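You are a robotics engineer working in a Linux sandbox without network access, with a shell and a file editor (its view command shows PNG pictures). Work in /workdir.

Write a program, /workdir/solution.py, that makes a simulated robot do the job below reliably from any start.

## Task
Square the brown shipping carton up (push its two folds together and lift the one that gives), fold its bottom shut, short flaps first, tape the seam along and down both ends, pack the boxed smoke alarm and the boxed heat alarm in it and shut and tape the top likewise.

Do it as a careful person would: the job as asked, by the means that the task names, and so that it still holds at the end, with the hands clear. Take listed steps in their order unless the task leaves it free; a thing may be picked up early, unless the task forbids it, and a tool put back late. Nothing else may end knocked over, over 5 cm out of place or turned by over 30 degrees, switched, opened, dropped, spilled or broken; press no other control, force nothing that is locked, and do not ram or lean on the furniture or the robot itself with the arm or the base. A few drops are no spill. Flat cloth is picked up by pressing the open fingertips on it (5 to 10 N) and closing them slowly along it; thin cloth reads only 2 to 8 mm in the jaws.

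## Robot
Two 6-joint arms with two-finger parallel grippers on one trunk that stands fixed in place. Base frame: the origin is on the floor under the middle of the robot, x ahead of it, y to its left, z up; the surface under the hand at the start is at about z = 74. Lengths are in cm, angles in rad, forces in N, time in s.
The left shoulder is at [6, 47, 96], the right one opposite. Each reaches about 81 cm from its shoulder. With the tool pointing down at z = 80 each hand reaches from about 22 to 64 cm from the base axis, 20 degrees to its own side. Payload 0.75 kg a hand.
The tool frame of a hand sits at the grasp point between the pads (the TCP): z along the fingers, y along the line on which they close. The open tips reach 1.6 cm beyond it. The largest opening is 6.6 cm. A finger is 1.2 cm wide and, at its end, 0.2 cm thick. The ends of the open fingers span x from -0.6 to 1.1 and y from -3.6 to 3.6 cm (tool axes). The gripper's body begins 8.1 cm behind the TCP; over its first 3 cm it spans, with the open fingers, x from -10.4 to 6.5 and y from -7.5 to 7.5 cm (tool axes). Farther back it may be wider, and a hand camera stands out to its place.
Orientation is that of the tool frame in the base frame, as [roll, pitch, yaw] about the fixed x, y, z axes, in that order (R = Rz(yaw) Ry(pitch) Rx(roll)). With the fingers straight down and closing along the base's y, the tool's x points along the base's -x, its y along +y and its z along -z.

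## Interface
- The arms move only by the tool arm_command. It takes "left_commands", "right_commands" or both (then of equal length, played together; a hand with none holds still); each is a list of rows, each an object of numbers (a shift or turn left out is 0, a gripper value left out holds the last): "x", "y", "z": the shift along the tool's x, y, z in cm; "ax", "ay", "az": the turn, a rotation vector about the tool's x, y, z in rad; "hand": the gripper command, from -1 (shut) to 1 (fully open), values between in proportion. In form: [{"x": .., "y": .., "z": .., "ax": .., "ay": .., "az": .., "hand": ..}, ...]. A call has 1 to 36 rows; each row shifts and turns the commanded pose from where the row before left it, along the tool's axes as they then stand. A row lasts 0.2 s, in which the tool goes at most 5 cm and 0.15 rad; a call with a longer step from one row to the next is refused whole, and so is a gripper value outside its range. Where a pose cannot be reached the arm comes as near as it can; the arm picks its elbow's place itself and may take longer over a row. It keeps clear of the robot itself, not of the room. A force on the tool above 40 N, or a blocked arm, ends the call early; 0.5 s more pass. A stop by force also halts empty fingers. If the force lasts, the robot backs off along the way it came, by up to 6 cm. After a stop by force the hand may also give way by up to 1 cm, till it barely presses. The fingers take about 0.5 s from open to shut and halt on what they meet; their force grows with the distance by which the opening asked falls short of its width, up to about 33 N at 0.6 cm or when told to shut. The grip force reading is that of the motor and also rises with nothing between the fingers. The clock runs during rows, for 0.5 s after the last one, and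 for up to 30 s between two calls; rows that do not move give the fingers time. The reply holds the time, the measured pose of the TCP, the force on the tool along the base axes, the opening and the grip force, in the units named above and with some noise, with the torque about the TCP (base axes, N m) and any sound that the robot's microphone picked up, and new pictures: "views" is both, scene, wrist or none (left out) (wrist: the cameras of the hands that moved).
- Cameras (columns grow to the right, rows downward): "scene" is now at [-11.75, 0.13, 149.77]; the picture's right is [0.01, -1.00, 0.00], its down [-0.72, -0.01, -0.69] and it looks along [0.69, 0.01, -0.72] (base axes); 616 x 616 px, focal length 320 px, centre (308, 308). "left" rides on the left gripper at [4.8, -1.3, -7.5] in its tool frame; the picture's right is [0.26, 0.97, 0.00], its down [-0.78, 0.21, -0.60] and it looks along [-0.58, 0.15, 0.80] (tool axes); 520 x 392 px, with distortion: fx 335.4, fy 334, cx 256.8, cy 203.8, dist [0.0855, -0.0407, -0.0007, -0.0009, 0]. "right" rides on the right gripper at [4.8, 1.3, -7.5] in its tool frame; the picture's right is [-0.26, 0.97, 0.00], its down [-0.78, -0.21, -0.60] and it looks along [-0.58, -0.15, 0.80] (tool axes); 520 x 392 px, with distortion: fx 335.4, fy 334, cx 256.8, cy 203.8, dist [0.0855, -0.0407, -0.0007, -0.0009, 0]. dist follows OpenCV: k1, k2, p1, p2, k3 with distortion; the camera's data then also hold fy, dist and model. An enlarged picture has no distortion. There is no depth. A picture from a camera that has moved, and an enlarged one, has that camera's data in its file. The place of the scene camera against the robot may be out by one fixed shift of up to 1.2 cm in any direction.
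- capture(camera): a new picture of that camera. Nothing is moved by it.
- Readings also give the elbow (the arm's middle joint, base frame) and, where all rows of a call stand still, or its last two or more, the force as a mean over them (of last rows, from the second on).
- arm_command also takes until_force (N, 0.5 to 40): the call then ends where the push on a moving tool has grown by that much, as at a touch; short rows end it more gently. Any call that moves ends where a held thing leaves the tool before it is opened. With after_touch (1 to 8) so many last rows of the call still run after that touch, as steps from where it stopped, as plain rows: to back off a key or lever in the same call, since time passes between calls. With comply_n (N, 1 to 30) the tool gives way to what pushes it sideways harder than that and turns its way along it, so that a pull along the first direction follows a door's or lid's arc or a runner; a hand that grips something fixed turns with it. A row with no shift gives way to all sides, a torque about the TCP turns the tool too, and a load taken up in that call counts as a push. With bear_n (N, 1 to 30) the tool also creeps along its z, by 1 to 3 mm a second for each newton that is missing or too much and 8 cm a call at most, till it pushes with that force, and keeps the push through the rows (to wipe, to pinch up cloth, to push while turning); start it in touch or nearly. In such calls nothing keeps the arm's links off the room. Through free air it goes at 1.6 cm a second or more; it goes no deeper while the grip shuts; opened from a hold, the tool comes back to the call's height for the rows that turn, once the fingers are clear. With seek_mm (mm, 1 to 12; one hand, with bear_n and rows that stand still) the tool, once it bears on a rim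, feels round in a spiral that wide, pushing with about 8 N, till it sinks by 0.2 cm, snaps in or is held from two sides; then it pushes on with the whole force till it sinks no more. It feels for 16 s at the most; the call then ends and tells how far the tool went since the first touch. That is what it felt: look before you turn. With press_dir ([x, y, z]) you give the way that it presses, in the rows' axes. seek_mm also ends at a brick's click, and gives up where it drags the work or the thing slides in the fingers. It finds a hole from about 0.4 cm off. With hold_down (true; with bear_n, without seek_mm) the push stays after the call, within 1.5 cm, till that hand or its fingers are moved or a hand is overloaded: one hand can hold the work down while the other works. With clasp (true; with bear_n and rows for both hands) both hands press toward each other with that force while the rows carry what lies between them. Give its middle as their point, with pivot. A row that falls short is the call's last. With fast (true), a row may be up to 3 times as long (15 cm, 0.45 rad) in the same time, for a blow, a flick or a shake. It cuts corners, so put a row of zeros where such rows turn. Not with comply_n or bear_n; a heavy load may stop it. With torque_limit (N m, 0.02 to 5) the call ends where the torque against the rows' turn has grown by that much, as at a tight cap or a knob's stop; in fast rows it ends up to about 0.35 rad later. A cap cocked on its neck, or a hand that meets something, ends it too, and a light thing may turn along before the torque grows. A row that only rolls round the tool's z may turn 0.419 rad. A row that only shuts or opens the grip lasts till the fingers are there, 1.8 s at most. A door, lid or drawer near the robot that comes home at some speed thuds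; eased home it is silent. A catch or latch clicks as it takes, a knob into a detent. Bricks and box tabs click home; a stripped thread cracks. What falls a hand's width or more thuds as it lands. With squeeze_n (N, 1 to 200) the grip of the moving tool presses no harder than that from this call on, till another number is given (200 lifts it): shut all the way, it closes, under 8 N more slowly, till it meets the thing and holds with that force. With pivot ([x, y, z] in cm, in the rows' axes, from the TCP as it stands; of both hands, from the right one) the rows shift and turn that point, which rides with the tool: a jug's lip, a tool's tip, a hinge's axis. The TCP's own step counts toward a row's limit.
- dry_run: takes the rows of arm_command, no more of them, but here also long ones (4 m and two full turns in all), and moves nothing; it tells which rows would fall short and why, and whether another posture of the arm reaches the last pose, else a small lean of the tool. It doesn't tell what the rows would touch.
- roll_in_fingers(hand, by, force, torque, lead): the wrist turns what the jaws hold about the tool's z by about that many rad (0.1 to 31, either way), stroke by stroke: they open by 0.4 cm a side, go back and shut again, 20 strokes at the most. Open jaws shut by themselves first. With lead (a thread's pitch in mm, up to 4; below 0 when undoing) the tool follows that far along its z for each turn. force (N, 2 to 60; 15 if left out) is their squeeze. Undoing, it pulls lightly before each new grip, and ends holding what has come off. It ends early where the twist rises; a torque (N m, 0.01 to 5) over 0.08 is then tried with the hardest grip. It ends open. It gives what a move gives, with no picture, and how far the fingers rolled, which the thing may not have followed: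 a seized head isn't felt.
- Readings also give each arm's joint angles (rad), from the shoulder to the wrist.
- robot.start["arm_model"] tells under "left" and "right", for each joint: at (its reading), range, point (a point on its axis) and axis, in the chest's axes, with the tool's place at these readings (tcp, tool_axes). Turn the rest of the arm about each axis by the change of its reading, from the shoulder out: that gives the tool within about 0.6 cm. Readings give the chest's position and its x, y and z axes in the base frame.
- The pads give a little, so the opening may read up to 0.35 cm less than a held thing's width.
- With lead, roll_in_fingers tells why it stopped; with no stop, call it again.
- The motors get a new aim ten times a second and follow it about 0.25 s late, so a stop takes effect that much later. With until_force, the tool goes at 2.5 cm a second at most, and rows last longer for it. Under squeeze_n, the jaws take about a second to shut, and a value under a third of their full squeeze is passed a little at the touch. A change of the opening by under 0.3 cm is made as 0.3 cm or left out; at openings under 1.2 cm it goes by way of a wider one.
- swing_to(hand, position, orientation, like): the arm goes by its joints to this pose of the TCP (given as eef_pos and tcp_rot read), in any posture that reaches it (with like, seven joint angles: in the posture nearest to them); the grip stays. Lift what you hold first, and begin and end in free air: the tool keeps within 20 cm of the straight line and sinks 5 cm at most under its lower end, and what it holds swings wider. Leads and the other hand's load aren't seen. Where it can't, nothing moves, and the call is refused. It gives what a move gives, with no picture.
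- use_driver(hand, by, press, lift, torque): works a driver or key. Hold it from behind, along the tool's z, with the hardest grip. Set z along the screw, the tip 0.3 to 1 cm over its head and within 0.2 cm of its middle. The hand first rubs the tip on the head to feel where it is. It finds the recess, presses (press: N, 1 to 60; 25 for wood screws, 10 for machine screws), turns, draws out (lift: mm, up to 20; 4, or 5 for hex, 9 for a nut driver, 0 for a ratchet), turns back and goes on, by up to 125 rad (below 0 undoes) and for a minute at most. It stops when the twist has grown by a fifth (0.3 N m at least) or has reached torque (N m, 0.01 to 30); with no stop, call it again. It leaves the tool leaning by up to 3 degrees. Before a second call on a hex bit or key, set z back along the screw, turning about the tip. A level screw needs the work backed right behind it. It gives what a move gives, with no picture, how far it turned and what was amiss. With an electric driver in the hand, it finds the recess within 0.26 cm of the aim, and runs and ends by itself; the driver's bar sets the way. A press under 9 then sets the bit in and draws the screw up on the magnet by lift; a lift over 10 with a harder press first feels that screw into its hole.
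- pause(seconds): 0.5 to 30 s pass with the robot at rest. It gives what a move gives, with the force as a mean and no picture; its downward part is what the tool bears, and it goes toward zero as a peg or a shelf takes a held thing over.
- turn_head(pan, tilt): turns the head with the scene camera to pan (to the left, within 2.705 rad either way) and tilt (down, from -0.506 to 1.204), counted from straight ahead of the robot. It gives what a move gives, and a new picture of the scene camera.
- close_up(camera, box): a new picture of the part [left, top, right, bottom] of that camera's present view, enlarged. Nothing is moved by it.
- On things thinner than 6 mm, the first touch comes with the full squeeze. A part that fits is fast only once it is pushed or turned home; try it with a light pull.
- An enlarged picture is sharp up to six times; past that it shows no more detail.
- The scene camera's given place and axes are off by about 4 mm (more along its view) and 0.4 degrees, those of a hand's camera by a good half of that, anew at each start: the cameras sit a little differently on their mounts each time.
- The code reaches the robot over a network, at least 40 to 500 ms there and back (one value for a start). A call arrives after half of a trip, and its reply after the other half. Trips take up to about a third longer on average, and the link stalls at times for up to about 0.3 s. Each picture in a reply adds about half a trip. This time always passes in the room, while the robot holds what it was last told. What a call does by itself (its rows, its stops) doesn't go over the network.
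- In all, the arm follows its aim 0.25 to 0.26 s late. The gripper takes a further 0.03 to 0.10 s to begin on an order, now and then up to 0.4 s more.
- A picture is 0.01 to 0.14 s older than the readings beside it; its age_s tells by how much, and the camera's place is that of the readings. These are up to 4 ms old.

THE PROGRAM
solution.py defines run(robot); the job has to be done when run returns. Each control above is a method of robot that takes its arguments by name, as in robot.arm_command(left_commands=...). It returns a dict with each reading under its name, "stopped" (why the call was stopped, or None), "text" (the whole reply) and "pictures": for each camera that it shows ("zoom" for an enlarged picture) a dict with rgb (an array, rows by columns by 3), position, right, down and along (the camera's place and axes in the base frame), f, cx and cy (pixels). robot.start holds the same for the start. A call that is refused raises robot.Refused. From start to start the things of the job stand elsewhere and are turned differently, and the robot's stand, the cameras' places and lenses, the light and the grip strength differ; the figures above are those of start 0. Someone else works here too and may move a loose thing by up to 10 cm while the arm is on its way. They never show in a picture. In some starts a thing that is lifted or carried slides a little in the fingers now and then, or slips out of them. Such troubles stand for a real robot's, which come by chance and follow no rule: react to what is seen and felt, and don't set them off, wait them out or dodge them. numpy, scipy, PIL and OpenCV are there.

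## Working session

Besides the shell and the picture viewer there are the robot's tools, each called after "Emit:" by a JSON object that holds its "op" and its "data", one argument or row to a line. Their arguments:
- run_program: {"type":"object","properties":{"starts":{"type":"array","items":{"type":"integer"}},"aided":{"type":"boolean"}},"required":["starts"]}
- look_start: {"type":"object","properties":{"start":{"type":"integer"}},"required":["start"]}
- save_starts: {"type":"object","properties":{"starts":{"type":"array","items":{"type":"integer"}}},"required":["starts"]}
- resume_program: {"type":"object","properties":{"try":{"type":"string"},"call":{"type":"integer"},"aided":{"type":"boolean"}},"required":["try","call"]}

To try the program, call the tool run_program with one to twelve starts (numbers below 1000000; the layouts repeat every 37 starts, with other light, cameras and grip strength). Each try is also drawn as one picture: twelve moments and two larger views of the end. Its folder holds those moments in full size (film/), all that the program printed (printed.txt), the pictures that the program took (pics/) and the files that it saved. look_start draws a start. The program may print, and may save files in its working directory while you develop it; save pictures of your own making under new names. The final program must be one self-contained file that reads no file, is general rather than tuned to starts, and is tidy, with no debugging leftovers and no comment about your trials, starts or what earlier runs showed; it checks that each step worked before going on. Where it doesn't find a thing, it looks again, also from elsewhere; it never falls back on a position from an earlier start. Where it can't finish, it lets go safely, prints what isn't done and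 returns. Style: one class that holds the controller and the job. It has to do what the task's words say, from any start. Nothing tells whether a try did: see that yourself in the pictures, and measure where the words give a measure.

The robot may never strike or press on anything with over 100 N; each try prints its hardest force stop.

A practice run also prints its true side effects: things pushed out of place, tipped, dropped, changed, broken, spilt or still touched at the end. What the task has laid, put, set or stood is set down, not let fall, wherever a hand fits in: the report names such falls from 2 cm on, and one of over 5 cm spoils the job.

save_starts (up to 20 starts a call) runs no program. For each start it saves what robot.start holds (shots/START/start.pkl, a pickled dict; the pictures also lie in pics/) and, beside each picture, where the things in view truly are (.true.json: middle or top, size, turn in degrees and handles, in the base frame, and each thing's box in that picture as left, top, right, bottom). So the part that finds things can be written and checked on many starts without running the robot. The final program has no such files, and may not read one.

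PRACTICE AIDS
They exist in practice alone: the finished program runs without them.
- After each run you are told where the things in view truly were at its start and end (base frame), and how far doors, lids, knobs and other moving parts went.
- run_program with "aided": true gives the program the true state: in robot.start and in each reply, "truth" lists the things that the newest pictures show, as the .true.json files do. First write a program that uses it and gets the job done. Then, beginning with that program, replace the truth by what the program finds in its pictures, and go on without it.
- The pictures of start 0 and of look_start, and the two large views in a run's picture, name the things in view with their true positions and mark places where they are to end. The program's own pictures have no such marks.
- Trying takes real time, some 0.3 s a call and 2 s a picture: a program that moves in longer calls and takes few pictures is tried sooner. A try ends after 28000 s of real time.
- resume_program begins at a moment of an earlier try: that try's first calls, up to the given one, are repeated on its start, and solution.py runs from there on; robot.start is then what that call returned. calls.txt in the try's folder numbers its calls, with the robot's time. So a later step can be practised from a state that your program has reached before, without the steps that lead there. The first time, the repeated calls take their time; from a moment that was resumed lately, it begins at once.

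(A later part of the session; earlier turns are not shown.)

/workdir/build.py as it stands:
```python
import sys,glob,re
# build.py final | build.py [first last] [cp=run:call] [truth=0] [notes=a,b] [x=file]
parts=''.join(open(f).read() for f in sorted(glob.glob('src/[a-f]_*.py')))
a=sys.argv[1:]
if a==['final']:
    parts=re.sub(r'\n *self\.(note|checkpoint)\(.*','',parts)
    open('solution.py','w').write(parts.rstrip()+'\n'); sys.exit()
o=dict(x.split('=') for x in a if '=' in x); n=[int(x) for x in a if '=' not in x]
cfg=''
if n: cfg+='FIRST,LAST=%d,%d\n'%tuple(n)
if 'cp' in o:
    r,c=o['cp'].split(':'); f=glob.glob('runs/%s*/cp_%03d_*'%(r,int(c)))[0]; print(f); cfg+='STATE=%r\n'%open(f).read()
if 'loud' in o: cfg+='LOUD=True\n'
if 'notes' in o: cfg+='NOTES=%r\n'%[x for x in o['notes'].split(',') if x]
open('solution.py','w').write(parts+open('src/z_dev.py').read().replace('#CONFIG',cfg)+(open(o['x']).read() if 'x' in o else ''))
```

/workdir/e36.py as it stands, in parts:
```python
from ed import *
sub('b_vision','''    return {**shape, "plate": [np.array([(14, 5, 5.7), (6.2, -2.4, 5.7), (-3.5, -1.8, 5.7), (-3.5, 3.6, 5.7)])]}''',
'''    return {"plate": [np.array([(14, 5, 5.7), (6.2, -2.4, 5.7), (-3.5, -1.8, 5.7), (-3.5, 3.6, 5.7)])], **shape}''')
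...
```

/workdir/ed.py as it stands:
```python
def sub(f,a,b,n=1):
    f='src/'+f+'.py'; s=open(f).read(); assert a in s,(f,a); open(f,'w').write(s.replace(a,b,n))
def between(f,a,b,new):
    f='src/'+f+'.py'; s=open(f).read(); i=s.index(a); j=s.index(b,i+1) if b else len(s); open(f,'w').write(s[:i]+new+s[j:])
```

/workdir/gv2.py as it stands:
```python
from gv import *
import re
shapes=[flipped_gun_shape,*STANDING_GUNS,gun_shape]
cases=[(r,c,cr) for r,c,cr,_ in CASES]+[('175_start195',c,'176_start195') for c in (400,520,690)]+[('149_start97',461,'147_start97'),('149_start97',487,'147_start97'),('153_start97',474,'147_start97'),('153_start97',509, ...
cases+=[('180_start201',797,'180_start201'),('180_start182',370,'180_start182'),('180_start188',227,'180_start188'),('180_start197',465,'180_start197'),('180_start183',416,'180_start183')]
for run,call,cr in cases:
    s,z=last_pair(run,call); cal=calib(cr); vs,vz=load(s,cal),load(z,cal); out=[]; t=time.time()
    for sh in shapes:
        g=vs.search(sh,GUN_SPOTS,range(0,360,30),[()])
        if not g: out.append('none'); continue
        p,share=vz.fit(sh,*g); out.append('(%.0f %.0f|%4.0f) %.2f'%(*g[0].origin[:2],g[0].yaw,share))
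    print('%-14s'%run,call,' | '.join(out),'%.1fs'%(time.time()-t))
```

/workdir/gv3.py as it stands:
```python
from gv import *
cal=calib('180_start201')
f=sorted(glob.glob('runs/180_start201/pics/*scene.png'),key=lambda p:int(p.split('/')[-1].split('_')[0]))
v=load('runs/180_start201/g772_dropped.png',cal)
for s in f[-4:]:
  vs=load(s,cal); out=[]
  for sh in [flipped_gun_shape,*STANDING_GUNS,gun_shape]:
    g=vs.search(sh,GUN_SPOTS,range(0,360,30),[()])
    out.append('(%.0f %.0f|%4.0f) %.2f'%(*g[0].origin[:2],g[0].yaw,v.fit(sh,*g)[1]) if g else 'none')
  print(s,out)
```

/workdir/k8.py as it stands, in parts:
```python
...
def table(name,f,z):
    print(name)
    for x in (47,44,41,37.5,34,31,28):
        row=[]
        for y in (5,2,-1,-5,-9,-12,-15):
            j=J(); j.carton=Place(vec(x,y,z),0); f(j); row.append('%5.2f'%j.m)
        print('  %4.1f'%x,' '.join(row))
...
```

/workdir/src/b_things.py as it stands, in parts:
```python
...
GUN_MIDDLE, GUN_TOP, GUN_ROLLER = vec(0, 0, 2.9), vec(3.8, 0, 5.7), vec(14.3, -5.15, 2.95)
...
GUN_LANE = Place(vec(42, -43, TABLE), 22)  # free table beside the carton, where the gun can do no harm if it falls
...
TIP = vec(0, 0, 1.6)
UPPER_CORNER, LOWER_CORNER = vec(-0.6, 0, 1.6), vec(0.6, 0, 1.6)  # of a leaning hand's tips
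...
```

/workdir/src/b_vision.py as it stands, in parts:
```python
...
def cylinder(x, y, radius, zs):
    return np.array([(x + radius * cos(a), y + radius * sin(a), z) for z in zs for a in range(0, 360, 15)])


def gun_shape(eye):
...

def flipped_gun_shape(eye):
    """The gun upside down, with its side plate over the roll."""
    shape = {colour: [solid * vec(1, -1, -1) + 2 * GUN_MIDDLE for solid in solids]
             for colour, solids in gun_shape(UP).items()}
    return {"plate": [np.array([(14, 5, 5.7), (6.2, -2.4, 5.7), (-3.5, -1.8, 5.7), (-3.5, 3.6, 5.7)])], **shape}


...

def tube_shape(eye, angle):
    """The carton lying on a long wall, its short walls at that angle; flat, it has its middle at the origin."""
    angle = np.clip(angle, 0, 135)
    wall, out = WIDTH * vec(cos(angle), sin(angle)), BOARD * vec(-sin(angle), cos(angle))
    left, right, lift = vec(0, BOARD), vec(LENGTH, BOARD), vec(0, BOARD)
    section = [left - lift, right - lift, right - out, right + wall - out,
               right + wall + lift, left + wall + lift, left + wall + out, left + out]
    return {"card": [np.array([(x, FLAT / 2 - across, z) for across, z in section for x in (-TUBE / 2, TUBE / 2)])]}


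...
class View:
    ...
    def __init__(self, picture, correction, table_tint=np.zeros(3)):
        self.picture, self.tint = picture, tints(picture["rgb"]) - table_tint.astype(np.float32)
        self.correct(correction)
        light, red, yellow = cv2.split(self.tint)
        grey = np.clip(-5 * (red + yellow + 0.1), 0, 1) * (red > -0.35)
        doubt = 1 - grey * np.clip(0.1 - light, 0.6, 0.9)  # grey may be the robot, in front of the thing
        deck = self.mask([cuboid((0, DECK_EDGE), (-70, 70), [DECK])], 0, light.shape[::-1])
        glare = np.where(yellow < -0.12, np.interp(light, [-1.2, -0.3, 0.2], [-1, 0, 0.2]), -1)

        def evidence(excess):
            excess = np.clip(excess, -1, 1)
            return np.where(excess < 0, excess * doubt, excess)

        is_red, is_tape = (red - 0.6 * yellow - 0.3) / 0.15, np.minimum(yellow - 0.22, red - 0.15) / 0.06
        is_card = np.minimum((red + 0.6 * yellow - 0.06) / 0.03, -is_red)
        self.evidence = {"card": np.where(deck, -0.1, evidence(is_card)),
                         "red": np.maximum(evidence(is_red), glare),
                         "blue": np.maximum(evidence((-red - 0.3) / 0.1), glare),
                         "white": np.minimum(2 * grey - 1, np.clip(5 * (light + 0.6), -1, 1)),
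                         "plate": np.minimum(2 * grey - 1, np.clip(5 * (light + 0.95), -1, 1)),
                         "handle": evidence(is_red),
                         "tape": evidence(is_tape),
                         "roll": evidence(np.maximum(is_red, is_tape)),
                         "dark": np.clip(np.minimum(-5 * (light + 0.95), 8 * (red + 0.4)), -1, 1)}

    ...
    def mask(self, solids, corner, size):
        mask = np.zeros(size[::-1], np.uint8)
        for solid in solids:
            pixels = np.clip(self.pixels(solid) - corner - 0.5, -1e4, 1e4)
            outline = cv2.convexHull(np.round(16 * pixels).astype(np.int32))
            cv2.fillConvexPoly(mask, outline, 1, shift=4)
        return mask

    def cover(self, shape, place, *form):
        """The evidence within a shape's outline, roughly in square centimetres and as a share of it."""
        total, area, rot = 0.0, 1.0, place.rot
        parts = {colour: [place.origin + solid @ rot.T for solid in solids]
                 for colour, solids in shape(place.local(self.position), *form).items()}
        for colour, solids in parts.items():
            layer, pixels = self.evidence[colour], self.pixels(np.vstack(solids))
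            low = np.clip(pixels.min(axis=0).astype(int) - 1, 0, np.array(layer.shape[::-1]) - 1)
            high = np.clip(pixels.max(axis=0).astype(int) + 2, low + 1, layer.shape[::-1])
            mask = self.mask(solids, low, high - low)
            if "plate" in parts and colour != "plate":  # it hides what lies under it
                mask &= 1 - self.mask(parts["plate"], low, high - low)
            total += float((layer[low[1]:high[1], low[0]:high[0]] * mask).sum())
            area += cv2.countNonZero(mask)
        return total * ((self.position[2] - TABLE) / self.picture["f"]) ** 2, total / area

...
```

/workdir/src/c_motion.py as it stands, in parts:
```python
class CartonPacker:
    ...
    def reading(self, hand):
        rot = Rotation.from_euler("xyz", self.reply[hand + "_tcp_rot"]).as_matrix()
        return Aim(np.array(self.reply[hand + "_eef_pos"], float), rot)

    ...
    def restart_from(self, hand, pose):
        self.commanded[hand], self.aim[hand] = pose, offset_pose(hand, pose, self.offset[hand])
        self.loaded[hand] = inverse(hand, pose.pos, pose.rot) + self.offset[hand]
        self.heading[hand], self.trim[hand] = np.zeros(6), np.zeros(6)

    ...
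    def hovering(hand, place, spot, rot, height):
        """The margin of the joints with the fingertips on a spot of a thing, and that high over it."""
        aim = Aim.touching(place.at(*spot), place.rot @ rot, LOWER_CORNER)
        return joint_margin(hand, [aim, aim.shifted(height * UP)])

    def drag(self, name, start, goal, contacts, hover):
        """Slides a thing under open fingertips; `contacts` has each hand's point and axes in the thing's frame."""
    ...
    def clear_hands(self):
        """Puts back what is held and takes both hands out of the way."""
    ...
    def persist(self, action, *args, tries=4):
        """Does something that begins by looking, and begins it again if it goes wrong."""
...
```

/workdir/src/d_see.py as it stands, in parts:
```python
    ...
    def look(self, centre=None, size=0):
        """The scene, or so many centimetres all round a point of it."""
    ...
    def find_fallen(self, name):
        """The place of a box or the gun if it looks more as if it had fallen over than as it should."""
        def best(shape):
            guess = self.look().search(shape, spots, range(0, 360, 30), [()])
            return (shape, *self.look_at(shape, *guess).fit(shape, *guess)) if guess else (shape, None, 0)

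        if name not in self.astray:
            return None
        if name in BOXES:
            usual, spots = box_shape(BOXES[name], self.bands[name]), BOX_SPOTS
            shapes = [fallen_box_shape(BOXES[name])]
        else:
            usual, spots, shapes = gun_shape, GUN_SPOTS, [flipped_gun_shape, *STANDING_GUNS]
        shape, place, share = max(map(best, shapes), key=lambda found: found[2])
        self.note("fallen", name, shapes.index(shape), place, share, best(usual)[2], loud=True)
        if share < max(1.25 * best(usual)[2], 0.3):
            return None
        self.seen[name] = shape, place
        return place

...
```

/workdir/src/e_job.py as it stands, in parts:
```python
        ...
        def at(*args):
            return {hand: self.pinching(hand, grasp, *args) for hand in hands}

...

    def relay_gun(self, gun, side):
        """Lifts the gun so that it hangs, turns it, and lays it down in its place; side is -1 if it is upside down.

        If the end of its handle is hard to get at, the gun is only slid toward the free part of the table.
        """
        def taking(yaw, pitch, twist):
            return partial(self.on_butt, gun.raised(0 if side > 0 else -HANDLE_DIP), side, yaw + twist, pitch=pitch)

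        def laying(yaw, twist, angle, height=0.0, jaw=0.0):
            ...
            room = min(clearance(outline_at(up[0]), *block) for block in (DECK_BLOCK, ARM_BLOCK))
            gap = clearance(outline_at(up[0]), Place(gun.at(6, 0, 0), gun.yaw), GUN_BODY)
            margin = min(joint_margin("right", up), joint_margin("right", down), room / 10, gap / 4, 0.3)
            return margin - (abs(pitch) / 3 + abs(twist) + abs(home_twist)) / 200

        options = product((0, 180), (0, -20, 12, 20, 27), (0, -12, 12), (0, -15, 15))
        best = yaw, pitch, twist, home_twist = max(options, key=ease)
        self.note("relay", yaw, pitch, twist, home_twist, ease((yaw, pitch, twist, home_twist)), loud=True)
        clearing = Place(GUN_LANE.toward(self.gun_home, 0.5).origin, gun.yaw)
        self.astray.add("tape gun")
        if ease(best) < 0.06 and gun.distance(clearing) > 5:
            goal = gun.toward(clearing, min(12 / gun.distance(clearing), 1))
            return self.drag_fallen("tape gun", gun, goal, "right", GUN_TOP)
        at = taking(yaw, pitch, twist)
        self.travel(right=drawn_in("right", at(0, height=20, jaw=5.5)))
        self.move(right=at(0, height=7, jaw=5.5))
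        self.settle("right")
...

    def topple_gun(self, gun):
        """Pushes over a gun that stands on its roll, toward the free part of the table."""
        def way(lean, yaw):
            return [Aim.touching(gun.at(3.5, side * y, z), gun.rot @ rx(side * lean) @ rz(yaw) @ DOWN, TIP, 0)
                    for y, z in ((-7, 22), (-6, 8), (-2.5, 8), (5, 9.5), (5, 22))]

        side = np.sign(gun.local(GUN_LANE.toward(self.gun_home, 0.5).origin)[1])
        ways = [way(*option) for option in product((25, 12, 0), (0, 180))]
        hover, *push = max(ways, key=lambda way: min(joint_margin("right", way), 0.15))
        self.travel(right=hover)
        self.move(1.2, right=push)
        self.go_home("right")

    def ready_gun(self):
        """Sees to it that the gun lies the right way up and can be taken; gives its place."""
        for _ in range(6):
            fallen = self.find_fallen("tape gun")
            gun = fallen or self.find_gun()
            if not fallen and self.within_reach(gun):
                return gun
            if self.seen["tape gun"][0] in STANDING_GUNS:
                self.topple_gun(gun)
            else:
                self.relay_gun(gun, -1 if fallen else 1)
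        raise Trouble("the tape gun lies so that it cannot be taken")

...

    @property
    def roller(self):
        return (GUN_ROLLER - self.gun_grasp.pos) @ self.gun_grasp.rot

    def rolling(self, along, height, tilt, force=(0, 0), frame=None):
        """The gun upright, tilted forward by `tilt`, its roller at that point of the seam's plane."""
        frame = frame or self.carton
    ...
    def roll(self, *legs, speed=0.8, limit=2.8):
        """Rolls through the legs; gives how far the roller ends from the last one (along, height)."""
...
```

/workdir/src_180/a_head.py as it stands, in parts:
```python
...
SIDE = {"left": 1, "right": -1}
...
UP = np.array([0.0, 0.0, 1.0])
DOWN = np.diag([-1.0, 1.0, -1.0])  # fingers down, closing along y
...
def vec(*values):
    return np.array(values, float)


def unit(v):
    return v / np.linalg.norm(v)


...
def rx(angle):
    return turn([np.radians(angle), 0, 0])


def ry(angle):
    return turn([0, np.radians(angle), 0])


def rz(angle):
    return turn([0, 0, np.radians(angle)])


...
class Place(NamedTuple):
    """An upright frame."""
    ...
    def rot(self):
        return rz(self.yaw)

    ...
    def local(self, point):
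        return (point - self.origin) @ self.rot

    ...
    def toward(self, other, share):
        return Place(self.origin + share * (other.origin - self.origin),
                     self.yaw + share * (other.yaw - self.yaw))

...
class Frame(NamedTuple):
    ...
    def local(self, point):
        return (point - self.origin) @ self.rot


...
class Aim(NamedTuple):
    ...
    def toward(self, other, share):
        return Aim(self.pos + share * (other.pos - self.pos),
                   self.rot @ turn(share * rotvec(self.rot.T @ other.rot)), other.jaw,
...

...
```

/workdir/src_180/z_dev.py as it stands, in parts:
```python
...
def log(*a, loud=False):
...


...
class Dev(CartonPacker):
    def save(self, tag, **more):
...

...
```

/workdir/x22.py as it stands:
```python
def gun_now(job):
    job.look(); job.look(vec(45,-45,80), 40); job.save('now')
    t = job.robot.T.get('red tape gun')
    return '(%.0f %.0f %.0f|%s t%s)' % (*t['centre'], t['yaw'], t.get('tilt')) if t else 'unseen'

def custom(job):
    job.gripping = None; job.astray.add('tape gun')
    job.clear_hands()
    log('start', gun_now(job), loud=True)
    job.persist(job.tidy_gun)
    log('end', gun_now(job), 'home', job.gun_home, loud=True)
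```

View /workdir/m.png

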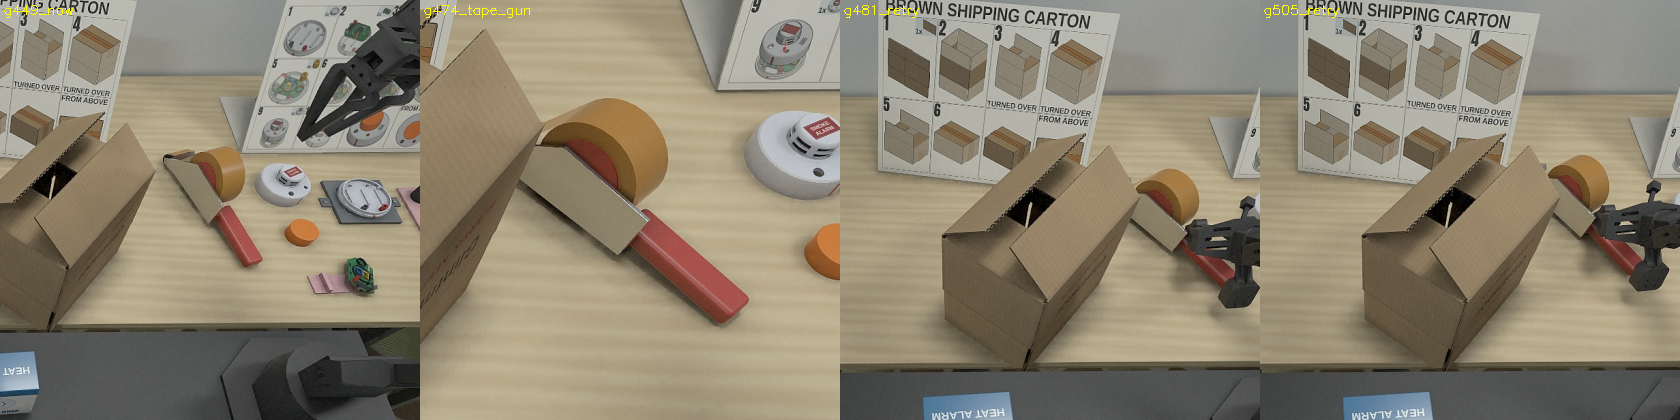

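```bash
cd /workdir && cat > e37.py <<'E'
from ed import *
between('b_vision','def flipped_gun_shape','def tube_shape','''def fallen_gun_shape(rot, height, plate):
    """The gun turned by `rot`, its middle that high. From behind, a side plate of that colour hides part of the roll."""
    outline = np.array([(14, -5, 0.1), (6.2, 2.4, 0.1), (-3.5, 1.8, 0.1), (-3.5, -3.6, 0.1)])
    front = {**gun_shape(UP), "tape": [cylinder(*GUN_ROLLER[:2], 1.1, (0.55, 5.35))]}
    front, back = ({colour: [(solid - GUN_MIDDLE) @ rot.T + height * UP] for colour, (solid,) in solids.items()}
                   for solids in (front, {plate: [outline], **gun_shape(UP)}))
    return lambda eye: back if unit(eye) @ rot[:, 2] < -0.2 else front


FLIPPED_GUN = fallen_gun_shape(rx(180), GUN_MIDDLE[2], "metal")
# On the rim of its roll and the end of its handle, the gun has its plate upright, where it mirrors the table.
STANDING_GUNS = fallen_gun_shape(ry(-20.4) @ rx(-90), 4.9, "mirror"), fallen_gun_shape(ry(-6.4) @ rx(90), 4.6, "mirror")


''')
sub('b_vision','''                         "plate": np.minimum(2 * grey - 1, np.clip(5 * (light + 0.95), -1, 1)),
''','''                         "metal": np.minimum(2 * grey - 1, np.clip(5 * (light + 0.95), -1, 1)),
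                         "mirror": -0.5 * evidence(np.maximum(is_red, is_tape)),
''')
sub('b_vision','''        for colour, solids in parts.items():
''','''        plate = parts.get("metal") or parts.get("mirror")
        for colour, solids in parts.items():
''')
sub('b_vision','''            if "plate" in parts and colour != "plate":  # it hides what lies under it
                mask &= 1 - self.mask(parts["plate"], low, high - low)''','''            if plate and solids is not plate:
                mask &= 1 - self.mask(plate, low, high - low)''')
sub('d_see','[flipped_gun_shape, *STANDING_GUNS]','[FLIPPED_GUN, *STANDING_GUNS]')
sub('e_job','((-7, 22), (-6, 8), (-2.5, 8), (5, 9.5), (5, 22))','((-7, 22), (-6, 6.5), (-4, 6.5), (1.5, 10.5), (5, 10.5), (5, 22))')
E
cp -r src src_182; python3 e37.py; sed -i 's/flipped_gun_shape/FLIPPED_GUN/g' gv.py gv2.py gv3.py; sed -i "s/,('180_start183',416,'180_start183')\]/,('180_start183',416,'180_start183'),('182_start197',470,'180_start197')]/" gv2.py; python3 gv2.py
```

```text
122_start43    549 (38 -60|  66) 0.85 | (22 -68| 181) 0.19 | (33 -59|  87) 0.34 | (39 -60|  46) 0.23 2.4s
149_start97    523 (39 -66| 182) 0.85 | (41 -62| 151) 0.43 | (38 -64| 156) 0.25 | (40 -66| 163) 0.43 1.9s
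159_start146   447 (39 -47|  67) 0.88 | (26 -59| 211) 0.27 | (34 -46|  88) 0.33 | (40 -47|  47) 0.24 2.3s
175_start195   286 (59 -51| 161) 0.85 | (53 -45| 144) 0.30 | (57 -48| 143) 0.23 | (58 -50| 142) 0.37 1.8s
175_start195   347 (61 -49| 145) 0.84 | (57 -42| 146) 0.24 | (60 -44| 145) 0.09 | (61 -48| 125) 0.23 1.8s
175_start195   400 (61 -49| 145) 0.91 | (57 -43| 146) 0.24 | (60 -44| 145) 0.09 | (61 -48| 125) 0.34 1.8s
175_start195   520 (61 -49| 145) 0.91 | (57 -42| 146) 0.23 | (64 -38|  84) -0.02 | (61 -48| 125) 0.34 1.8s
175_start195   690 (61 -49| 145) 0.84 | (57 -42| 147) 0.24 | (59 -44| 145) 0.09 | (61 -48| 125) 0.23 1.8s
149_start97    461 (69 -91| 125) 0.00 | (51 -50| 132) 0.54 | (51 -50| 126) 0.34 | (52 -52| 112) 0.14 1.6s
149_start97    487 (69 -90| 125) 0.00 | (50 -53| 140) 0.60 | (48 -52| 140) 0.30 | (50 -54| 126) 0.00 1.5s
153_start97    474 (39 -60| 183) 0.85 | (41 -57| 155) 0.44 | (38 -58| 160) 0.26 | (40 -60| 164) 0.41 1.8s
153_start97    509 (68 -89| 125) 0.23 | (41 -61|  26) 0.62 | (38 -60|  51) 0.51 | (43 -63|   4) 0.92 2.1s
153_start97    547 (69 -90| 122) 0.00 | (48 -55| 111) 0.71 | (46 -53| 119) 0.63 | (49 -54|  94) 0.89 2.0s
154_start122   494 (48 -72| 265) 0.25 | (47 -53| 107) 0.72 | (46 -52| 116) 0.62 | (49 -54|  90) 0.90 2.1s
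159_start146   493 (71 -70| 128) 0.15 | (40 -48|  24) 0.66 | (37 -46|  50) 0.48 | (42 -49|   5) 0.93 2.3s
172_start178   486 (70 -87| 132) 0.21 | (41 -57|  20) 0.63 | (38 -55|  48) 0.49 | (43 -59|   1) 0.93 2.1s
147_start90    267 (73 -26| 245) 0.00 | (35 -65|  34) 0.66 | (32 -63|  56) 0.56 | (37 -66|  11) 0.93 2.0s
146_start58    442 (73 -89| 128) 0.15 | (45 -60|  33) 0.67 | (42 -58|  60) 0.55 | (47 -62|  12) 0.96 2.2s
180_start201   797 (63 -91| 115) 0.00 | (36 -63|  22) 0.00 | (33 -61|  48) 0.41 | (38 -64|   3) 0.00 1.9s
180_start182   370 (23 -52|  66) 0.59 | (17 -50| 169) -0.05 | (17 -44| 103) -0.02 | (17 -47|  87) -0.05 1.7s
180_start188   227 (33 -53|   2) 0.82 | (22 -47| 152) 0.18 | (28 -49|  31) 0.24 | (33 -53| 338) 0.22 2.0s
180_start197   465 (63 -57| 170) 0.23 | (51 -49|  11) 0.22 | (50 -49|  19) 0.71 | (53 -51| 351) 0.26 2.1s
180_start183   416 (63 -75| 100) 0.00 | (66 -34| 161) 0.63 | (70 -35| 171) 0.44 | (67 -34| 329) 0.48 1.8s
182_start197   470 (75 -73| 130) 0.26 | (48 -44|  31) 0.21 | (48 -43|  41) 0.74 | (51 -45|  11) 0.32 2.2s
```

```bash
cd /workdir && python3 gv3.py | tail -2; cat x12.py; python3 build.py cp=180_start197:439 x=x22.py notes=x
```

```text
runs/180_start201/pics/1100_scene.png ['(21 -64|  49) 0.49', '(16 -61| 153) -0.03', '(11 -56| 113) 0.00', '(13 -61| 152) 0.00']
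runs/180_start201/pics/1102_scene.png ['(21 -64|  48) 0.49', '(16 -61| 154) -0.03', '(10 -49| 119) 0.00', '(13 -61| 152) 0.00']
def custom(job):
    job.robot.n = 439
    job.astray.add('tape gun')
    job.carton = Place(vec(37.5,-14.5,86.4),49)
    for h in SIDE: job.restart_from(h, job.reading(h)); job.jaw[h] = None
    job.clear_hands()
    job.persist(job.tape,'top',tries=3)
    job.note('end', loud=True)
runs/180_start197/cp_439_dropped.b64
```

Emit:
{"op": "resume_program", "data": {
  "try": "180_start197",
  "call": 439,
  "aided": true
}}

```text
start 197: the program ran to its end; ended at 1111 s after 184 calls; force stops 3, the hardest at 41 N; side effects: ab board was pushed out of place; sh smoke is still touched; sh heat is still touched; picture: runs/183_start197/film.png
truly, at the start (base frame, cm): brown shipping carton middle [38.1, -1.3, 74.2], turned -72.0 degrees; boxed smoke alarm middle [32.3, 28.4, 79.2], turned 97.0 degrees; brown shipping carton inside top [32.7, -3.1, 82.8], turned -72.0 degrees; boxed heat alarm middle [46.7, 20.5, 79.2], turned 4.0 degrees; brown shipping carton left bottom flap middle [27.3, -1.2, 74.9], turned to 0.0 degrees (shut 90.0, open 0.0); brown shipping carton front bottom flap middle [28.0, -4.6, 74.2], turned to 0.0 degrees (shut 90.0, open 0.0); brown shipping carton left wall middle [37.0, 2.0, 74.9], turned to 2.0 degrees (shut 90.0, open 0.0); brown shipping carton left top flap middle [46.7, 5.2, 74.9], turned to 0.0 degrees (shut 90.0, open 0.0); brown shipping carton back bottom flap middle [33.2, -20.8, 75.2], turned to 0.0 degrees (shut 90.0, open 0.0); brown shipping carton back wall middle [43.4, -17.5, 75.2], turned to 178.0 degrees (shut 90.0, open 0.0); brown shipping carton front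 top flap middle [48.2, 2.0, 74.2], turned to 0.0 degrees (shut 90.0, open 0.0); brown shipping carton back top flap middle [53.5, -14.2, 75.2], turned to 0.0 degrees (shut 90.0, open 0.0)
truly, at the end (base frame, cm): brown shipping carton middle [37.0, -16.5, 88.9], turned -33.0 degrees; boxed smoke alarm middle [-5.7, -2.9, 88.5], turned -85.0 degrees; boxed heat alarm middle [7.2, -3.0, 88.5], turned 94.0 degrees; brown shipping carton front bottom flap middle [38.9, -13.7, 97.9], turned to 52.1 degrees (shut 90.0, open 0.0); brown shipping carton right bottom flap middle [48.4, -13.6, 95.0], turned to 87.5 degrees (shut 90.0, open 0.0); brown shipping carton left bottom flap middle [35.2, -4.9, 95.0], turned to 87.5 degrees (shut 90.0, open 0.0); brown shipping carton right wall middle [52.0, -15.9, 88.9], turned to 89.9 degrees (shut 90.0, open 0.0); red tape gun middle [47.5, -43.5, 76.9], turned 10.0 degrees; brown shipping carton back bottom flap middle [44.7, -4.8, 97.9], turned to 52.0 degrees (shut 90.0, open 0.0); brown shipping carton front top flap middle [36.9, -16.7, 78.3], turned to -2.4 degrees (shut 90.0, open 0.0); brown shipping carton left wall middle [31.6, -2.6, 88.9], turned to 89.9 degrees (shut 90.0, open 0.0)
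truly, parts that move: brown shipping carton left bottom flap turns from 90 (shut) to 0 (open) degrees: 0 at the start, 0 to 90 on the way, 87.5 at the end; brown shipping carton front bottom flap turns from 90 (shut) to 0 (open) degrees: 0 at the start, 0 to 90 on the way, 52.1 at the end; brown shipping carton left wall turns from 90 (shut) to 0 (open) degrees: 2 at the start, 2 to 90 on the way, 89.9 at the end; brown shipping carton left top flap turns from 90 (shut) to 0 (open) degrees: 0 at the start, 0 to 0 on the way, 0 at the end; brown shipping carton back bottom flap turns from 90 (shut) to 0 (open) degrees: 0 at the start, 0 to 90.3 on the way, 52 at the end; brown shipping carton back wall turns from 90 (shut) to 0 (open) degrees: 178 at the start, 90 to 178 on the way, 90.1 at the end; brown shipping carton front top flap turns from 90 (shut) to 0 (open) degrees: 0 at the start, -10.4 to 2 on the way, -2.4 at the end; brown shipping carton back top flap turns from 90 (shut) to 0 (open) degrees: 0 at the start, -0.5 to 3 on the way, 1.4 at the end
start (50 -49 79|18.0 t90)
457 fallen tape gun 2 (50.2 -48.9 74.0|18) 0.71 0.27  
470 fallen tape gun 2 (47.7 -43.0 74.0|41) 0.74 0.32  
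483 fallen tape gun 2 (43.3 -38.7 74.0|64) 0.64 0.24  
  TEXT 487 stopped in row 14 (right hand): the force on the tool passed its limit at 40 N (the readings are from after th
488 retry tidy_gun stopped in row 14 (right hand): the force on the tool passed its limit at 40 N (the readings are from after the stop); the commanded pose is now the measured one  | (37.6 -13.2 88.9|50) wall 90 B 90 90 90 52 T 0 0 -2 3
502 fallen tape gun 2 (43.5 -38.5 74.0|63) 0.73 0.33  
  TEXT 506 stopped in row 14 (right hand): the force on the tool passed its limit at 41 N (the readings are from after th
507 retry tidy_gun stopped in row 14 (right hand): the force on the tool passed its limit at 41 N (the readings are from after the stop); the commanded pose is now the measured one  | (38.8 -11.8 88.9|51) wall 90 B 90 90 86 52 T 0 0 -3 1
521 fallen tape gun 2 (43.5 -38.5 74.0|64) 0.73 0.34  
  TEXT 525 stopped in row 14 (right hand): the force on the tool passed its limit at 40 N (the readings are from after th
526 retry tidy_gun stopped in row 14 (right hand): the force on the tool passed its limit at 40 N (the readings are from after the stop); the commanded pose is now the measured one  | (40.3 -10.1 88.8|52) wall 90 B 88 88 68 52 T 0 0 -10 -0
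540 fallen tape gun 2 (43.5 -38.5 74.0|64) 0.74 0.34  
553 fallen tape gun 2 (48.6 -42.1 74.0|41) 0.74 0.32  
566 fallen tape gun 2 (44.0 -37.4 74.0|65) 0.73 0.34  
579 fallen tape gun 2 (49.2 -40.9 74.0|42) 0.74 0.32  
592 fallen tape gun 1 (42.2 -34.5 74.0|75) 0.77 0.92  
end (48 -44 77|10.0 t0) home (47.4 -43.3 74.0|6)
```

```bash
cd /workdir && cat > e38.py <<'E'
from ed import *
between('e_job','    def topple_gun','    def ready_gun','''    def topple_gun(self, gun):
        """Draws the top of a gun that stands on its roll toward the free part of the table, so that it falls over."""
        top, side = (3.8, 0, 10.2), np.sign(gun.local(self.clearing)[1])
        rots = [rx(lean) @ ry(pitch) @ rz(yaw) @ DOWN
                for pitch, lean, yaw in product((0, -12, 12), (0, -15, 15), (90, -90))]
        rot = max(rots, key=lambda rot: min(self.hovering("right", gun, top, rot, 10), 0.15))
        self.drag("tape gun", gun, Place(gun.at(0, 8 * side, -1), gun.yaw), {"right": (top, rot)}, 2.5)

''')
sub('e_job','''    def relay_gun(self''','''    @property
    def clearing(self):
        """The middle of the free part of the table, between the carton and the things beyond the gun's place."""
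        return GUN_LANE.toward(self.gun_home, 0.5).origin

    def relay_gun(self''')
sub('e_job','Place(GUN_LANE.toward(self.gun_home, 0.5).origin, gun.yaw)','Place(self.clearing, gun.yaw)')
E
python3 e38.py; python3 build.py cp=180_start197:439 x=x22.py notes=x
```

```text
runs/180_start197/cp_439_dropped.b64
```

Emit:
{"op": "resume_program", "data": {
  "try": "180_start197",
  "call": 439,
  "aided": true
}}

```text
start 197: the program ran to its end; ended at 902 s after 49 calls; force stops 0; side effects: ab board was pushed out of place; sh smoke is still touched; sh heat is still touched; picture: runs/184_start197/film.png
truly, at the start (base frame, cm): brown shipping carton middle [38.1, -1.3, 74.2], turned -72.0 degrees; boxed smoke alarm middle [32.3, 28.4, 79.2], turned 97.0 degrees; brown shipping carton inside top [32.7, -3.1, 82.8], turned -72.0 degrees; boxed heat alarm middle [46.7, 20.5, 79.2], turned 4.0 degrees; brown shipping carton left bottom flap middle [27.3, -1.2, 74.9], turned to 0.0 degrees (shut 90.0, open 0.0); brown shipping carton front bottom flap middle [28.0, -4.6, 74.2], turned to 0.0 degrees (shut 90.0, open 0.0); brown shipping carton left wall middle [37.0, 2.0, 74.9], turned to 2.0 degrees (shut 90.0, open 0.0); brown shipping carton left top flap middle [46.7, 5.2, 74.9], turned to 0.0 degrees (shut 90.0, open 0.0); brown shipping carton back bottom flap middle [33.2, -20.8, 75.2], turned to 0.0 degrees (shut 90.0, open 0.0); brown shipping carton back wall middle [43.4, -17.5, 75.2], turned to 178.0 degrees (shut 90.0, open 0.0); brown shipping carton front top flap middle [48.2, 2.0, 74.2], turned to 0.0 degrees (shut 90.0, open 0.0); brown shipping carton back top flap middle [53.5, -14.2, 75.2], turned to 0.0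 degrees (shut 90.0, open 0.0)
truly, at the end (base frame, cm): brown shipping carton middle [30.6, -21.0, 88.9], turned -42.0 degrees; boxed smoke alarm middle [-5.7, -2.9, 88.5], turned -85.0 degrees; brown shipping carton inside top [36.4, -14.5, 94.6], turned -42.0 degrees; boxed heat alarm middle [7.2, -3.0, 88.5], turned 94.0 degrees; brown shipping carton front bottom flap middle [32.9, -18.4, 97.8], turned to 52.5 degrees (shut 90.0, open 0.0); brown shipping carton right bottom flap middle [42.3, -19.7, 95.0], turned to 87.6 degrees (shut 90.0, open 0.0); brown shipping carton right wall middle [45.5, -22.6, 88.9], turned to 89.7 degrees (shut 90.0, open 0.0); brown shipping carton back bottom flap middle [39.9, -10.6, 97.8], turned to 52.5 degrees (shut 90.0, open 0.0); brown shipping carton left bottom flap middle [30.5, -9.3, 95.0], turned to 87.6 degrees (shut 90.0, open 0.0); brown shipping carton front top flap middle [30.7, -20.9, 78.3], turned to 1.3 degrees (shut 90.0, open 0.0); brown shipping carton right top flap middle [45.5, -22.6, 78.7], turned to 0.0 degrees (shut 90.0, open 0.0); brown shipping carton left wall middle [27.3, -6.4, 88.9], turned to 89.7 degrees (shut 90.0, open 0.0); red tape gun middle [49.2, -46.0, 76.9], turned 26.0 degrees; brown shipping carton back wall middle [42.2, -8.0, 88.9], turned to 90.3 degrees (shut 90.0, open 0.0)
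truly, parts that move: brown shipping carton left bottom flap turns from 90 (shut) to 0 (open) degrees: 0 at the start, 0 to 90 on the way, 87.6 at the end; brown shipping carton front bottom flap turns from 90 (shut) to 0 (open) degrees: 0 at the start, 0 to 87.8 on the way, 52.5 at the end; brown shipping carton left wall turns from 90 (shut) to 0 (open) degrees: 2 at the start, 2 to 89.7 on the way, 89.7 at the end; brown shipping carton left top flap turns from 90 (shut) to 0 (open) degrees: 0 at the start, 0 to 0 on the way, 0 at the end; brown shipping carton back bottom flap turns from 90 (shut) to 0 (open) degrees: 0 at the start, 0 to 90.3 on the way, 52.5 at the end; brown shipping carton back wall turns from 90 (shut) to 0 (open) degrees: 178 at the start, 90.3 to 178 on the way, 90.3 at the end; brown shipping carton front top flap turns from 90 (shut) to 0 (open) degrees: 0 at the start, 0 to 2 on the way, 1.3 at the end; brown shipping carton back top flap turns from 90 (shut) to 0 (open) degrees: 0 at the start, 0 to 1 on the way, 1 at the end
start (50 -49 79|18.0 t90)
457 fallen tape gun 2 (50.2 -48.8 74.0|18) 0.71 0.27  
482 fallen tape gun 1 (47.5 -44.3 74.0|48) 0.67 0.93  
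end (49 -46 77|26.0 t0) home (47.4 -43.3 74.0|6)
```

```bash
cd /workdir && ls runs/147_start97 | grep cp_; cat > x23.py <<'E'
def gun_now(job):
    job.look(); job.look(vec(45,-45,80), 40); job.save('now')
    t = job.robot.T.get('red tape gun')
    return '(%.0f %.0f %.0f|%s t%s)' % (*t['centre'], t['yaw'], t.get('tilt')) if t else 'unseen'

def custom(job):
    job.robot.n = 439
    job.astray.add('tape gun')
    job.carton = Place(vec(37.5,-14.5,86.4),49)
    for h in SIDE: job.restart_from(h, job.reading(h)); job.jaw[h] = None; job.adrift.add(h)
    job.clear_hands()
    log('start', gun_now(job), loud=True)
    job.persist(job.tidy_gun, tries=8)
    log('end', gun_now(job), 'home', job.gun_home, loud=True)
E
n=$(ls runs/147_start97 | grep "cp_.*_9_" | cut -d_ -f2); python3 build.py cp=147_start97:$n x=x23.py notes=x
```

```text
cp_000_0_getting_ready.b64
cp_027_1_setting_the_boxes_aside.b64
cp_074_2_squaring_the_carton_up.b64
cp_142_3_standing_the_carton_bottom_up.b64
cp_154_4_folding_the_bottom_shut.b64
cp_191_5_taping_the_bottom.b64
cp_274_6_turning_the_carton_over.b64
cp_298_7_packing_the_alarms.b64
cp_377_8_folding_the_top_shut.b64
cp_410_9_taping_the_top.b64
runs/147_start97/cp_410_9_taping_the_top.b64
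```

Emit:
{"op": "resume_program", "data": {
  "try": "147_start97",
  "call": 439,
  "aided": true
}}

```text
start 97: the program ran to its end; ended at 1270 s after 389 calls; force stops 0; side effects: none; picture: runs/185_start97/film.png
truly, at the start (base frame, cm): boxed smoke alarm middle [34.6, 9.2, 79.2], turned 108.0 degrees; brown shipping carton inside top [34.7, -17.2, 82.8], turned -73.0 degrees; boxed heat alarm middle [55.4, 6.4, 79.2], turned -167.0 degrees; brown shipping carton back bottom flap middle [35.0, -34.9, 75.2], turned to 0.0 degrees (shut 90.0, open 0.0); brown shipping carton front bottom flap middle [30.0, -18.7, 74.2], turned to 0.0 degrees (shut 90.0, open 0.0); brown shipping carton left bottom flap middle [29.4, -15.2, 74.9], turned to 0.0 degrees (shut 90.0, open 0.0); brown shipping carton back wall middle [45.2, -31.8, 75.2], turned to 178.0 degrees (shut 90.0, open 0.0); brown shipping carton left wall middle [39.2, -12.2, 74.9], turned to 2.0 degrees (shut 90.0, open 0.0); brown shipping carton back top flap middle [55.3, -28.7, 75.2], turned to 0.0 degrees (shut 90.0, open 0.0); brown shipping carton left top flap middle [48.9, -9.2, 74.9], turned to 0.0 degrees (shut 90.0, open 0.0); brown shipping carton front top flap middle [50.3, -12.4, 74.2], turned to 0.0 degrees (shut 90.0, open 0.0)
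truly, at the end (base frame, cm): brown shipping carton middle [43.1, -8.2, 80.5], turned -42.0 degrees; boxed smoke alarm middle [41.2, -17.9, 79.9], turned 136.0 degrees; boxed heat alarm middle [33.2, -10.6, 79.9], turned 136.0 degrees; brown shipping carton back top flap middle [33.9, -18.6, 89.5], turned to 52.1 degrees (shut 90.0, open 0.0); brown shipping carton right top flap middle [43.3, -19.9, 86.6], turned to 87.6 degrees (shut 90.0, open 0.0); brown shipping carton back wall middle [31.6, -21.2, 80.5], turned to 90.3 degrees (shut 90.0, open 0.0); brown shipping carton front top flap middle [40.9, -10.7, 89.5], turned to 52.2 degrees (shut 90.0, open 0.0); brown shipping carton right wall middle [46.5, -22.8, 80.5], turned to 89.7 degrees (shut 90.0, open 0.0); brown shipping carton left top flap middle [31.5, -9.4, 86.6], turned to 87.6 degrees (shut 90.0, open 0.0); brown shipping carton right bottom flap middle [43.3, -19.9, 74.5], turned to 89.7 degrees (shut 90.0, open 0.0); red tape gun middle [42.6, -63.7, 76.9], turned 4.0 degrees
truly, parts that move: brown shipping carton back bottom flap turns from 90 (shut) to 0 (open) degrees: 0 at the start, -5.6 to 90.3 on the way, 90 at the end; brown shipping carton front bottom flap turns from 90 (shut) to 0 (open) degrees: 0 at the start, -3.9 to 90.3 on the way, 90 at the end; brown shipping carton left bottom flap turns from 90 (shut) to 0 (open) degrees: 0 at the start, 0 to 102.2 on the way, 89.7 at the end; brown shipping carton back wall turns from 90 (shut) to 0 (open) degrees: 178 at the start, 45 to 178 on the way, 90.3 at the end; brown shipping carton left wall turns from 90 (shut) to 0 (open) degrees: 2 at the start, 2 to 135 on the way, 89.7 at the end; brown shipping carton back top flap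 turns from 90 (shut) to 0 (open) degrees: 0 at the start, -7.8 to 90.3 on the way, 52.1 at the end; brown shipping carton left top flap turns from 90 (shut) to 0 (open) degrees: 0 at the start, 0 to 97.9 on the way, 87.6 at the end; brown shipping carton front top flap turns from 90 (shut) to 0 (open) degrees: 0 at the start, -9.7 to 90.3 on the way, 52.2 at the end
start (50 -50 79|129.0 t90)
459 fallen tape gun 1 (50.5 -49.6 74.0|129) 0.54 0.14  
487 fallen tape gun 1 (44.8 -54.5 74.0|129) 0.51 0.04  
511 fallen tape gun 1 (39.5 -59.6 74.0|129) 0.55 0.00  
538 fallen tape gun 1 (45.7 -55.4 74.0|125) 0.51 0.10  
564 fallen tape gun 1 (39.5 -59.8 74.0|125) 0.51 0.03  
590 fallen tape gun 1 (46.1 -55.9 74.0|122) 0.51 0.16  
609 retry tidy_gun the tape gun lies so that it cannot be taken  | (37.4 -14.7 80.5|49) wall - B - 90 - 90 T 88 88 52 52
617 fallen tape gun 1 (40.0 -59.9 74.0|121) 0.51 0.09  
643 fallen tape gun 1 (46.8 -56.3 74.0|117) 0.56 0.26  
669 fallen tape gun 1 (40.4 -59.9 74.0|117) 0.48 0.14  
696 fallen tape gun 1 (47.0 -56.9 74.0|113) 0.66 0.40  
722 fallen tape gun 1 (40.6 -59.7 74.0|113) 0.51 0.23  
748 fallen tape gun 1 (47.5 -57.2 74.0|109) 0.74 0.50  
768 retry tidy_gun the tape gun lies so that it cannot be taken  | (37.4 -14.7 80.5|49) wall - B - 90 - 90 T 88 88 52 52
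776 fallen tape gun 0 (40.4 -57.4 74.0|94) 0.78 0.08  
778 relay 0 0 0 0 0.24  
822 fallen tape gun 1 (41.2 -61.5 74.0|25) 0.62 0.92  
end (43 -64 77|4.0 t0) home (42.5 -63.2 74.0|5)
```

```bash
cd /workdir
cat > e39.py <<'E'
from ed import *
between('e_job','    def topple_gun','    def ready_gun','''    def topple_gun(self, gun):
        """Draws the top of a gun that stands on its roll toward the free part of the table, so that it falls over."""
        side = np.sign(gun.local(self.clearing)[1])
        rots = [rx(lean) @ ry(pitch) @ rz(yaw) @ DOWN
                for pitch, lean, yaw in product((0, -12, 12), (0, -15, 15), (90, -90))]
        contacts = [(vec(3.8, 1.7 * side, 10.2) + rot @ (LOWER_CORNER - TIP), rot) for rot in rots]
        contact = max(contacts, key=lambda contact: min(self.hovering("right", gun, *contact, 10), 0.15))
        self.drag("tape gun", gun, Place(gun.at(0, 7 * side, -1), gun.yaw), {"right": contact}, 2.5)

''')
E
python3 e39.py; sed -i 's/job.persist(job.tidy_gun, tries=8)/job.persist(job.tidy_gun, tries=1)/' x23.py; python3 build.py cp=147_start97:410 x=x23.py notes=x; sed -n '/^459/,/^487/p' runs/185_start97/log.txt | cut -c1-130
```

```text
runs/147_start97/cp_410_9_taping_the_top.b64
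459 fallen tape gun 1 (50.5 -49.6 74.0|129) 0.54 0.14  
463 q arrival 0.21 [ 0.15 -0.14 -0.  ]  
467 still (50.5 -49.6 74.0|129) (50.4 -49.5 74.0|129) 40.08 40.42 0.49  
469 q down [84.62  0.02  0.05  4.5 ]  
470 q down [84.4   0.   -0.78  5.  ]  
471 q down [84.13 -0.07 -1.31  3.7 ]  
472 q down [83.98 -0.02 -0.51  4.2 ]  
473 q down [83.88  0.08  0.49  5.8 ]  
474 q down [83.73  0.13  1.45  7.1 ]  
475 q down [83.71  0.31  4.64 11.6 ]  
476 q down [83.7   0.5   7.52 16.  ]  
487 fallen tape gun 1 (44.8 -54.5 74.0|129) 0.51 0.04  
```

Emit:
{"op": "resume_program", "data": {
  "try": "147_start97",
  "call": 439,
  "aided": true
}}

```text
start 97: the program ran to its end; ended at 895 s after 87 calls; force stops 0; side effects: none; picture: runs/186_start97/film.png
truly, at the start (base frame, cm): boxed smoke alarm middle [34.6, 9.2, 79.2], turned 108.0 degrees; brown shipping carton inside top [34.7, -17.2, 82.8], turned -73.0 degrees; boxed heat alarm middle [55.4, 6.4, 79.2], turned -167.0 degrees; brown shipping carton back bottom flap middle [35.0, -34.9, 75.2], turned to 0.0 degrees (shut 90.0, open 0.0); brown shipping carton front bottom flap middle [30.0, -18.7, 74.2], turned to 0.0 degrees (shut 90.0, open 0.0); brown shipping carton left bottom flap middle [29.4, -15.2, 74.9], turned to 0.0 degrees (shut 90.0, open 0.0); brown shipping carton back wall middle [45.2, -31.8, 75.2], turned to 178.0 degrees (shut 90.0, open 0.0); brown shipping carton left wall middle [39.2, -12.2, 74.9], turned to 2.0 degrees (shut 90.0, open 0.0); brown shipping carton back top flap middle [55.3, -28.7, 75.2], turned to 0.0 degrees (shut 90.0, open 0.0); brown shipping carton left top flap middle [48.9, -9.2, 74.9], turned to 0.0 degrees (shut 90.0, open 0.0);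 brown shipping carton front top flap middle [50.3, -12.4, 74.2], turned to 0.0 degrees (shut 90.0, open 0.0)
truly, at the end (base frame, cm): brown shipping carton middle [43.1, -8.2, 80.5], turned -42.0 degrees; boxed smoke alarm middle [41.2, -17.9, 79.9], turned 136.0 degrees; boxed heat alarm middle [33.2, -10.7, 79.9], turned 136.0 degrees; brown shipping carton back top flap middle [33.9, -18.7, 89.5], turned to 52.1 degrees (shut 90.0, open 0.0); brown shipping carton right top flap middle [43.3, -19.9, 86.6], turned to 87.6 degrees (shut 90.0, open 0.0); brown shipping carton back wall middle [31.7, -21.2, 80.5], turned to 90.3 degrees (shut 90.0, open 0.0); brown shipping carton front top flap middle [40.9, -10.7, 89.5], turned to 52.2 degrees (shut 90.0, open 0.0); brown shipping carton right wall middle [46.5, -22.8, 80.5], turned to 89.7 degrees (shut 90.0, open 0.0); brown shipping carton left top flap middle [31.5, -9.4, 86.6], turned to 87.6 degrees (shut 90.0, open 0.0); brown shipping carton right bottom flap middle [43.3, -19.9, 74.5], turned to 89.7 degrees (shut 90.0, open 0.0); red tape gun middle [42.1, -63.7, 76.9], turned 4.0 degrees
truly, parts that move: brown shipping carton back bottom flap turns from 90 (shut) to 0 (open) degrees: 0 at the start, 0 to 0 on the way, 0 at the end; brown shipping carton front bottom flap turns from 90 (shut) to 0 (open) degrees: 0 at the start, 0 to 0 on the way, 0 at the end; brown shipping carton left bottom flap turns from 90 (shut) to 0 (open) degrees: 0 at the start, 0 to 0 on the way, 0 at the end; brown shipping carton back wall turns from 90 (shut) to 0 (open) degrees: 178 at the start, 90.3 to 178 on the way, 90.3 at the end; brown shipping carton left wall turns from 90 (shut) to 0 (open) degrees: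 2 at the start, 2 to 89.7 on the way, 89.7 at the end; brown shipping carton back top flap turns from 90 (shut) to 0 (open) degrees: 0 at the start, 0 to 89.4 on the way, 52.1 at the end; brown shipping carton left top flap turns from 90 (shut) to 0 (open) degrees: 0 at the start, 0 to 89.7 on the way, 87.6 at the end; brown shipping carton front top flap turns from 90 (shut) to 0 (open) degrees: 0 at the start, 0 to 89.8 on the way, 52.2 at the end
start (50 -50 79|129.0 t90)
459 fallen tape gun 1 (50.4 -49.5 74.0|129) 0.54 0.14  
484 fallen tape gun 0 (44.5 -52.0 74.0|114) 0.79 0.09  
486 relay 0 0 0 0 0.24  
520 fallen tape gun 1 (40.7 -61.5 74.0|25) 0.62 0.92  
end (42 -64 77|4.0 t0) home (42.5 -63.2 74.0|5)
```

```bash
cd /workdir && python3 build.py cp=180_start197:439 x=x22.py notes=x
```

```text
runs/180_start197/cp_439_dropped.b64
```

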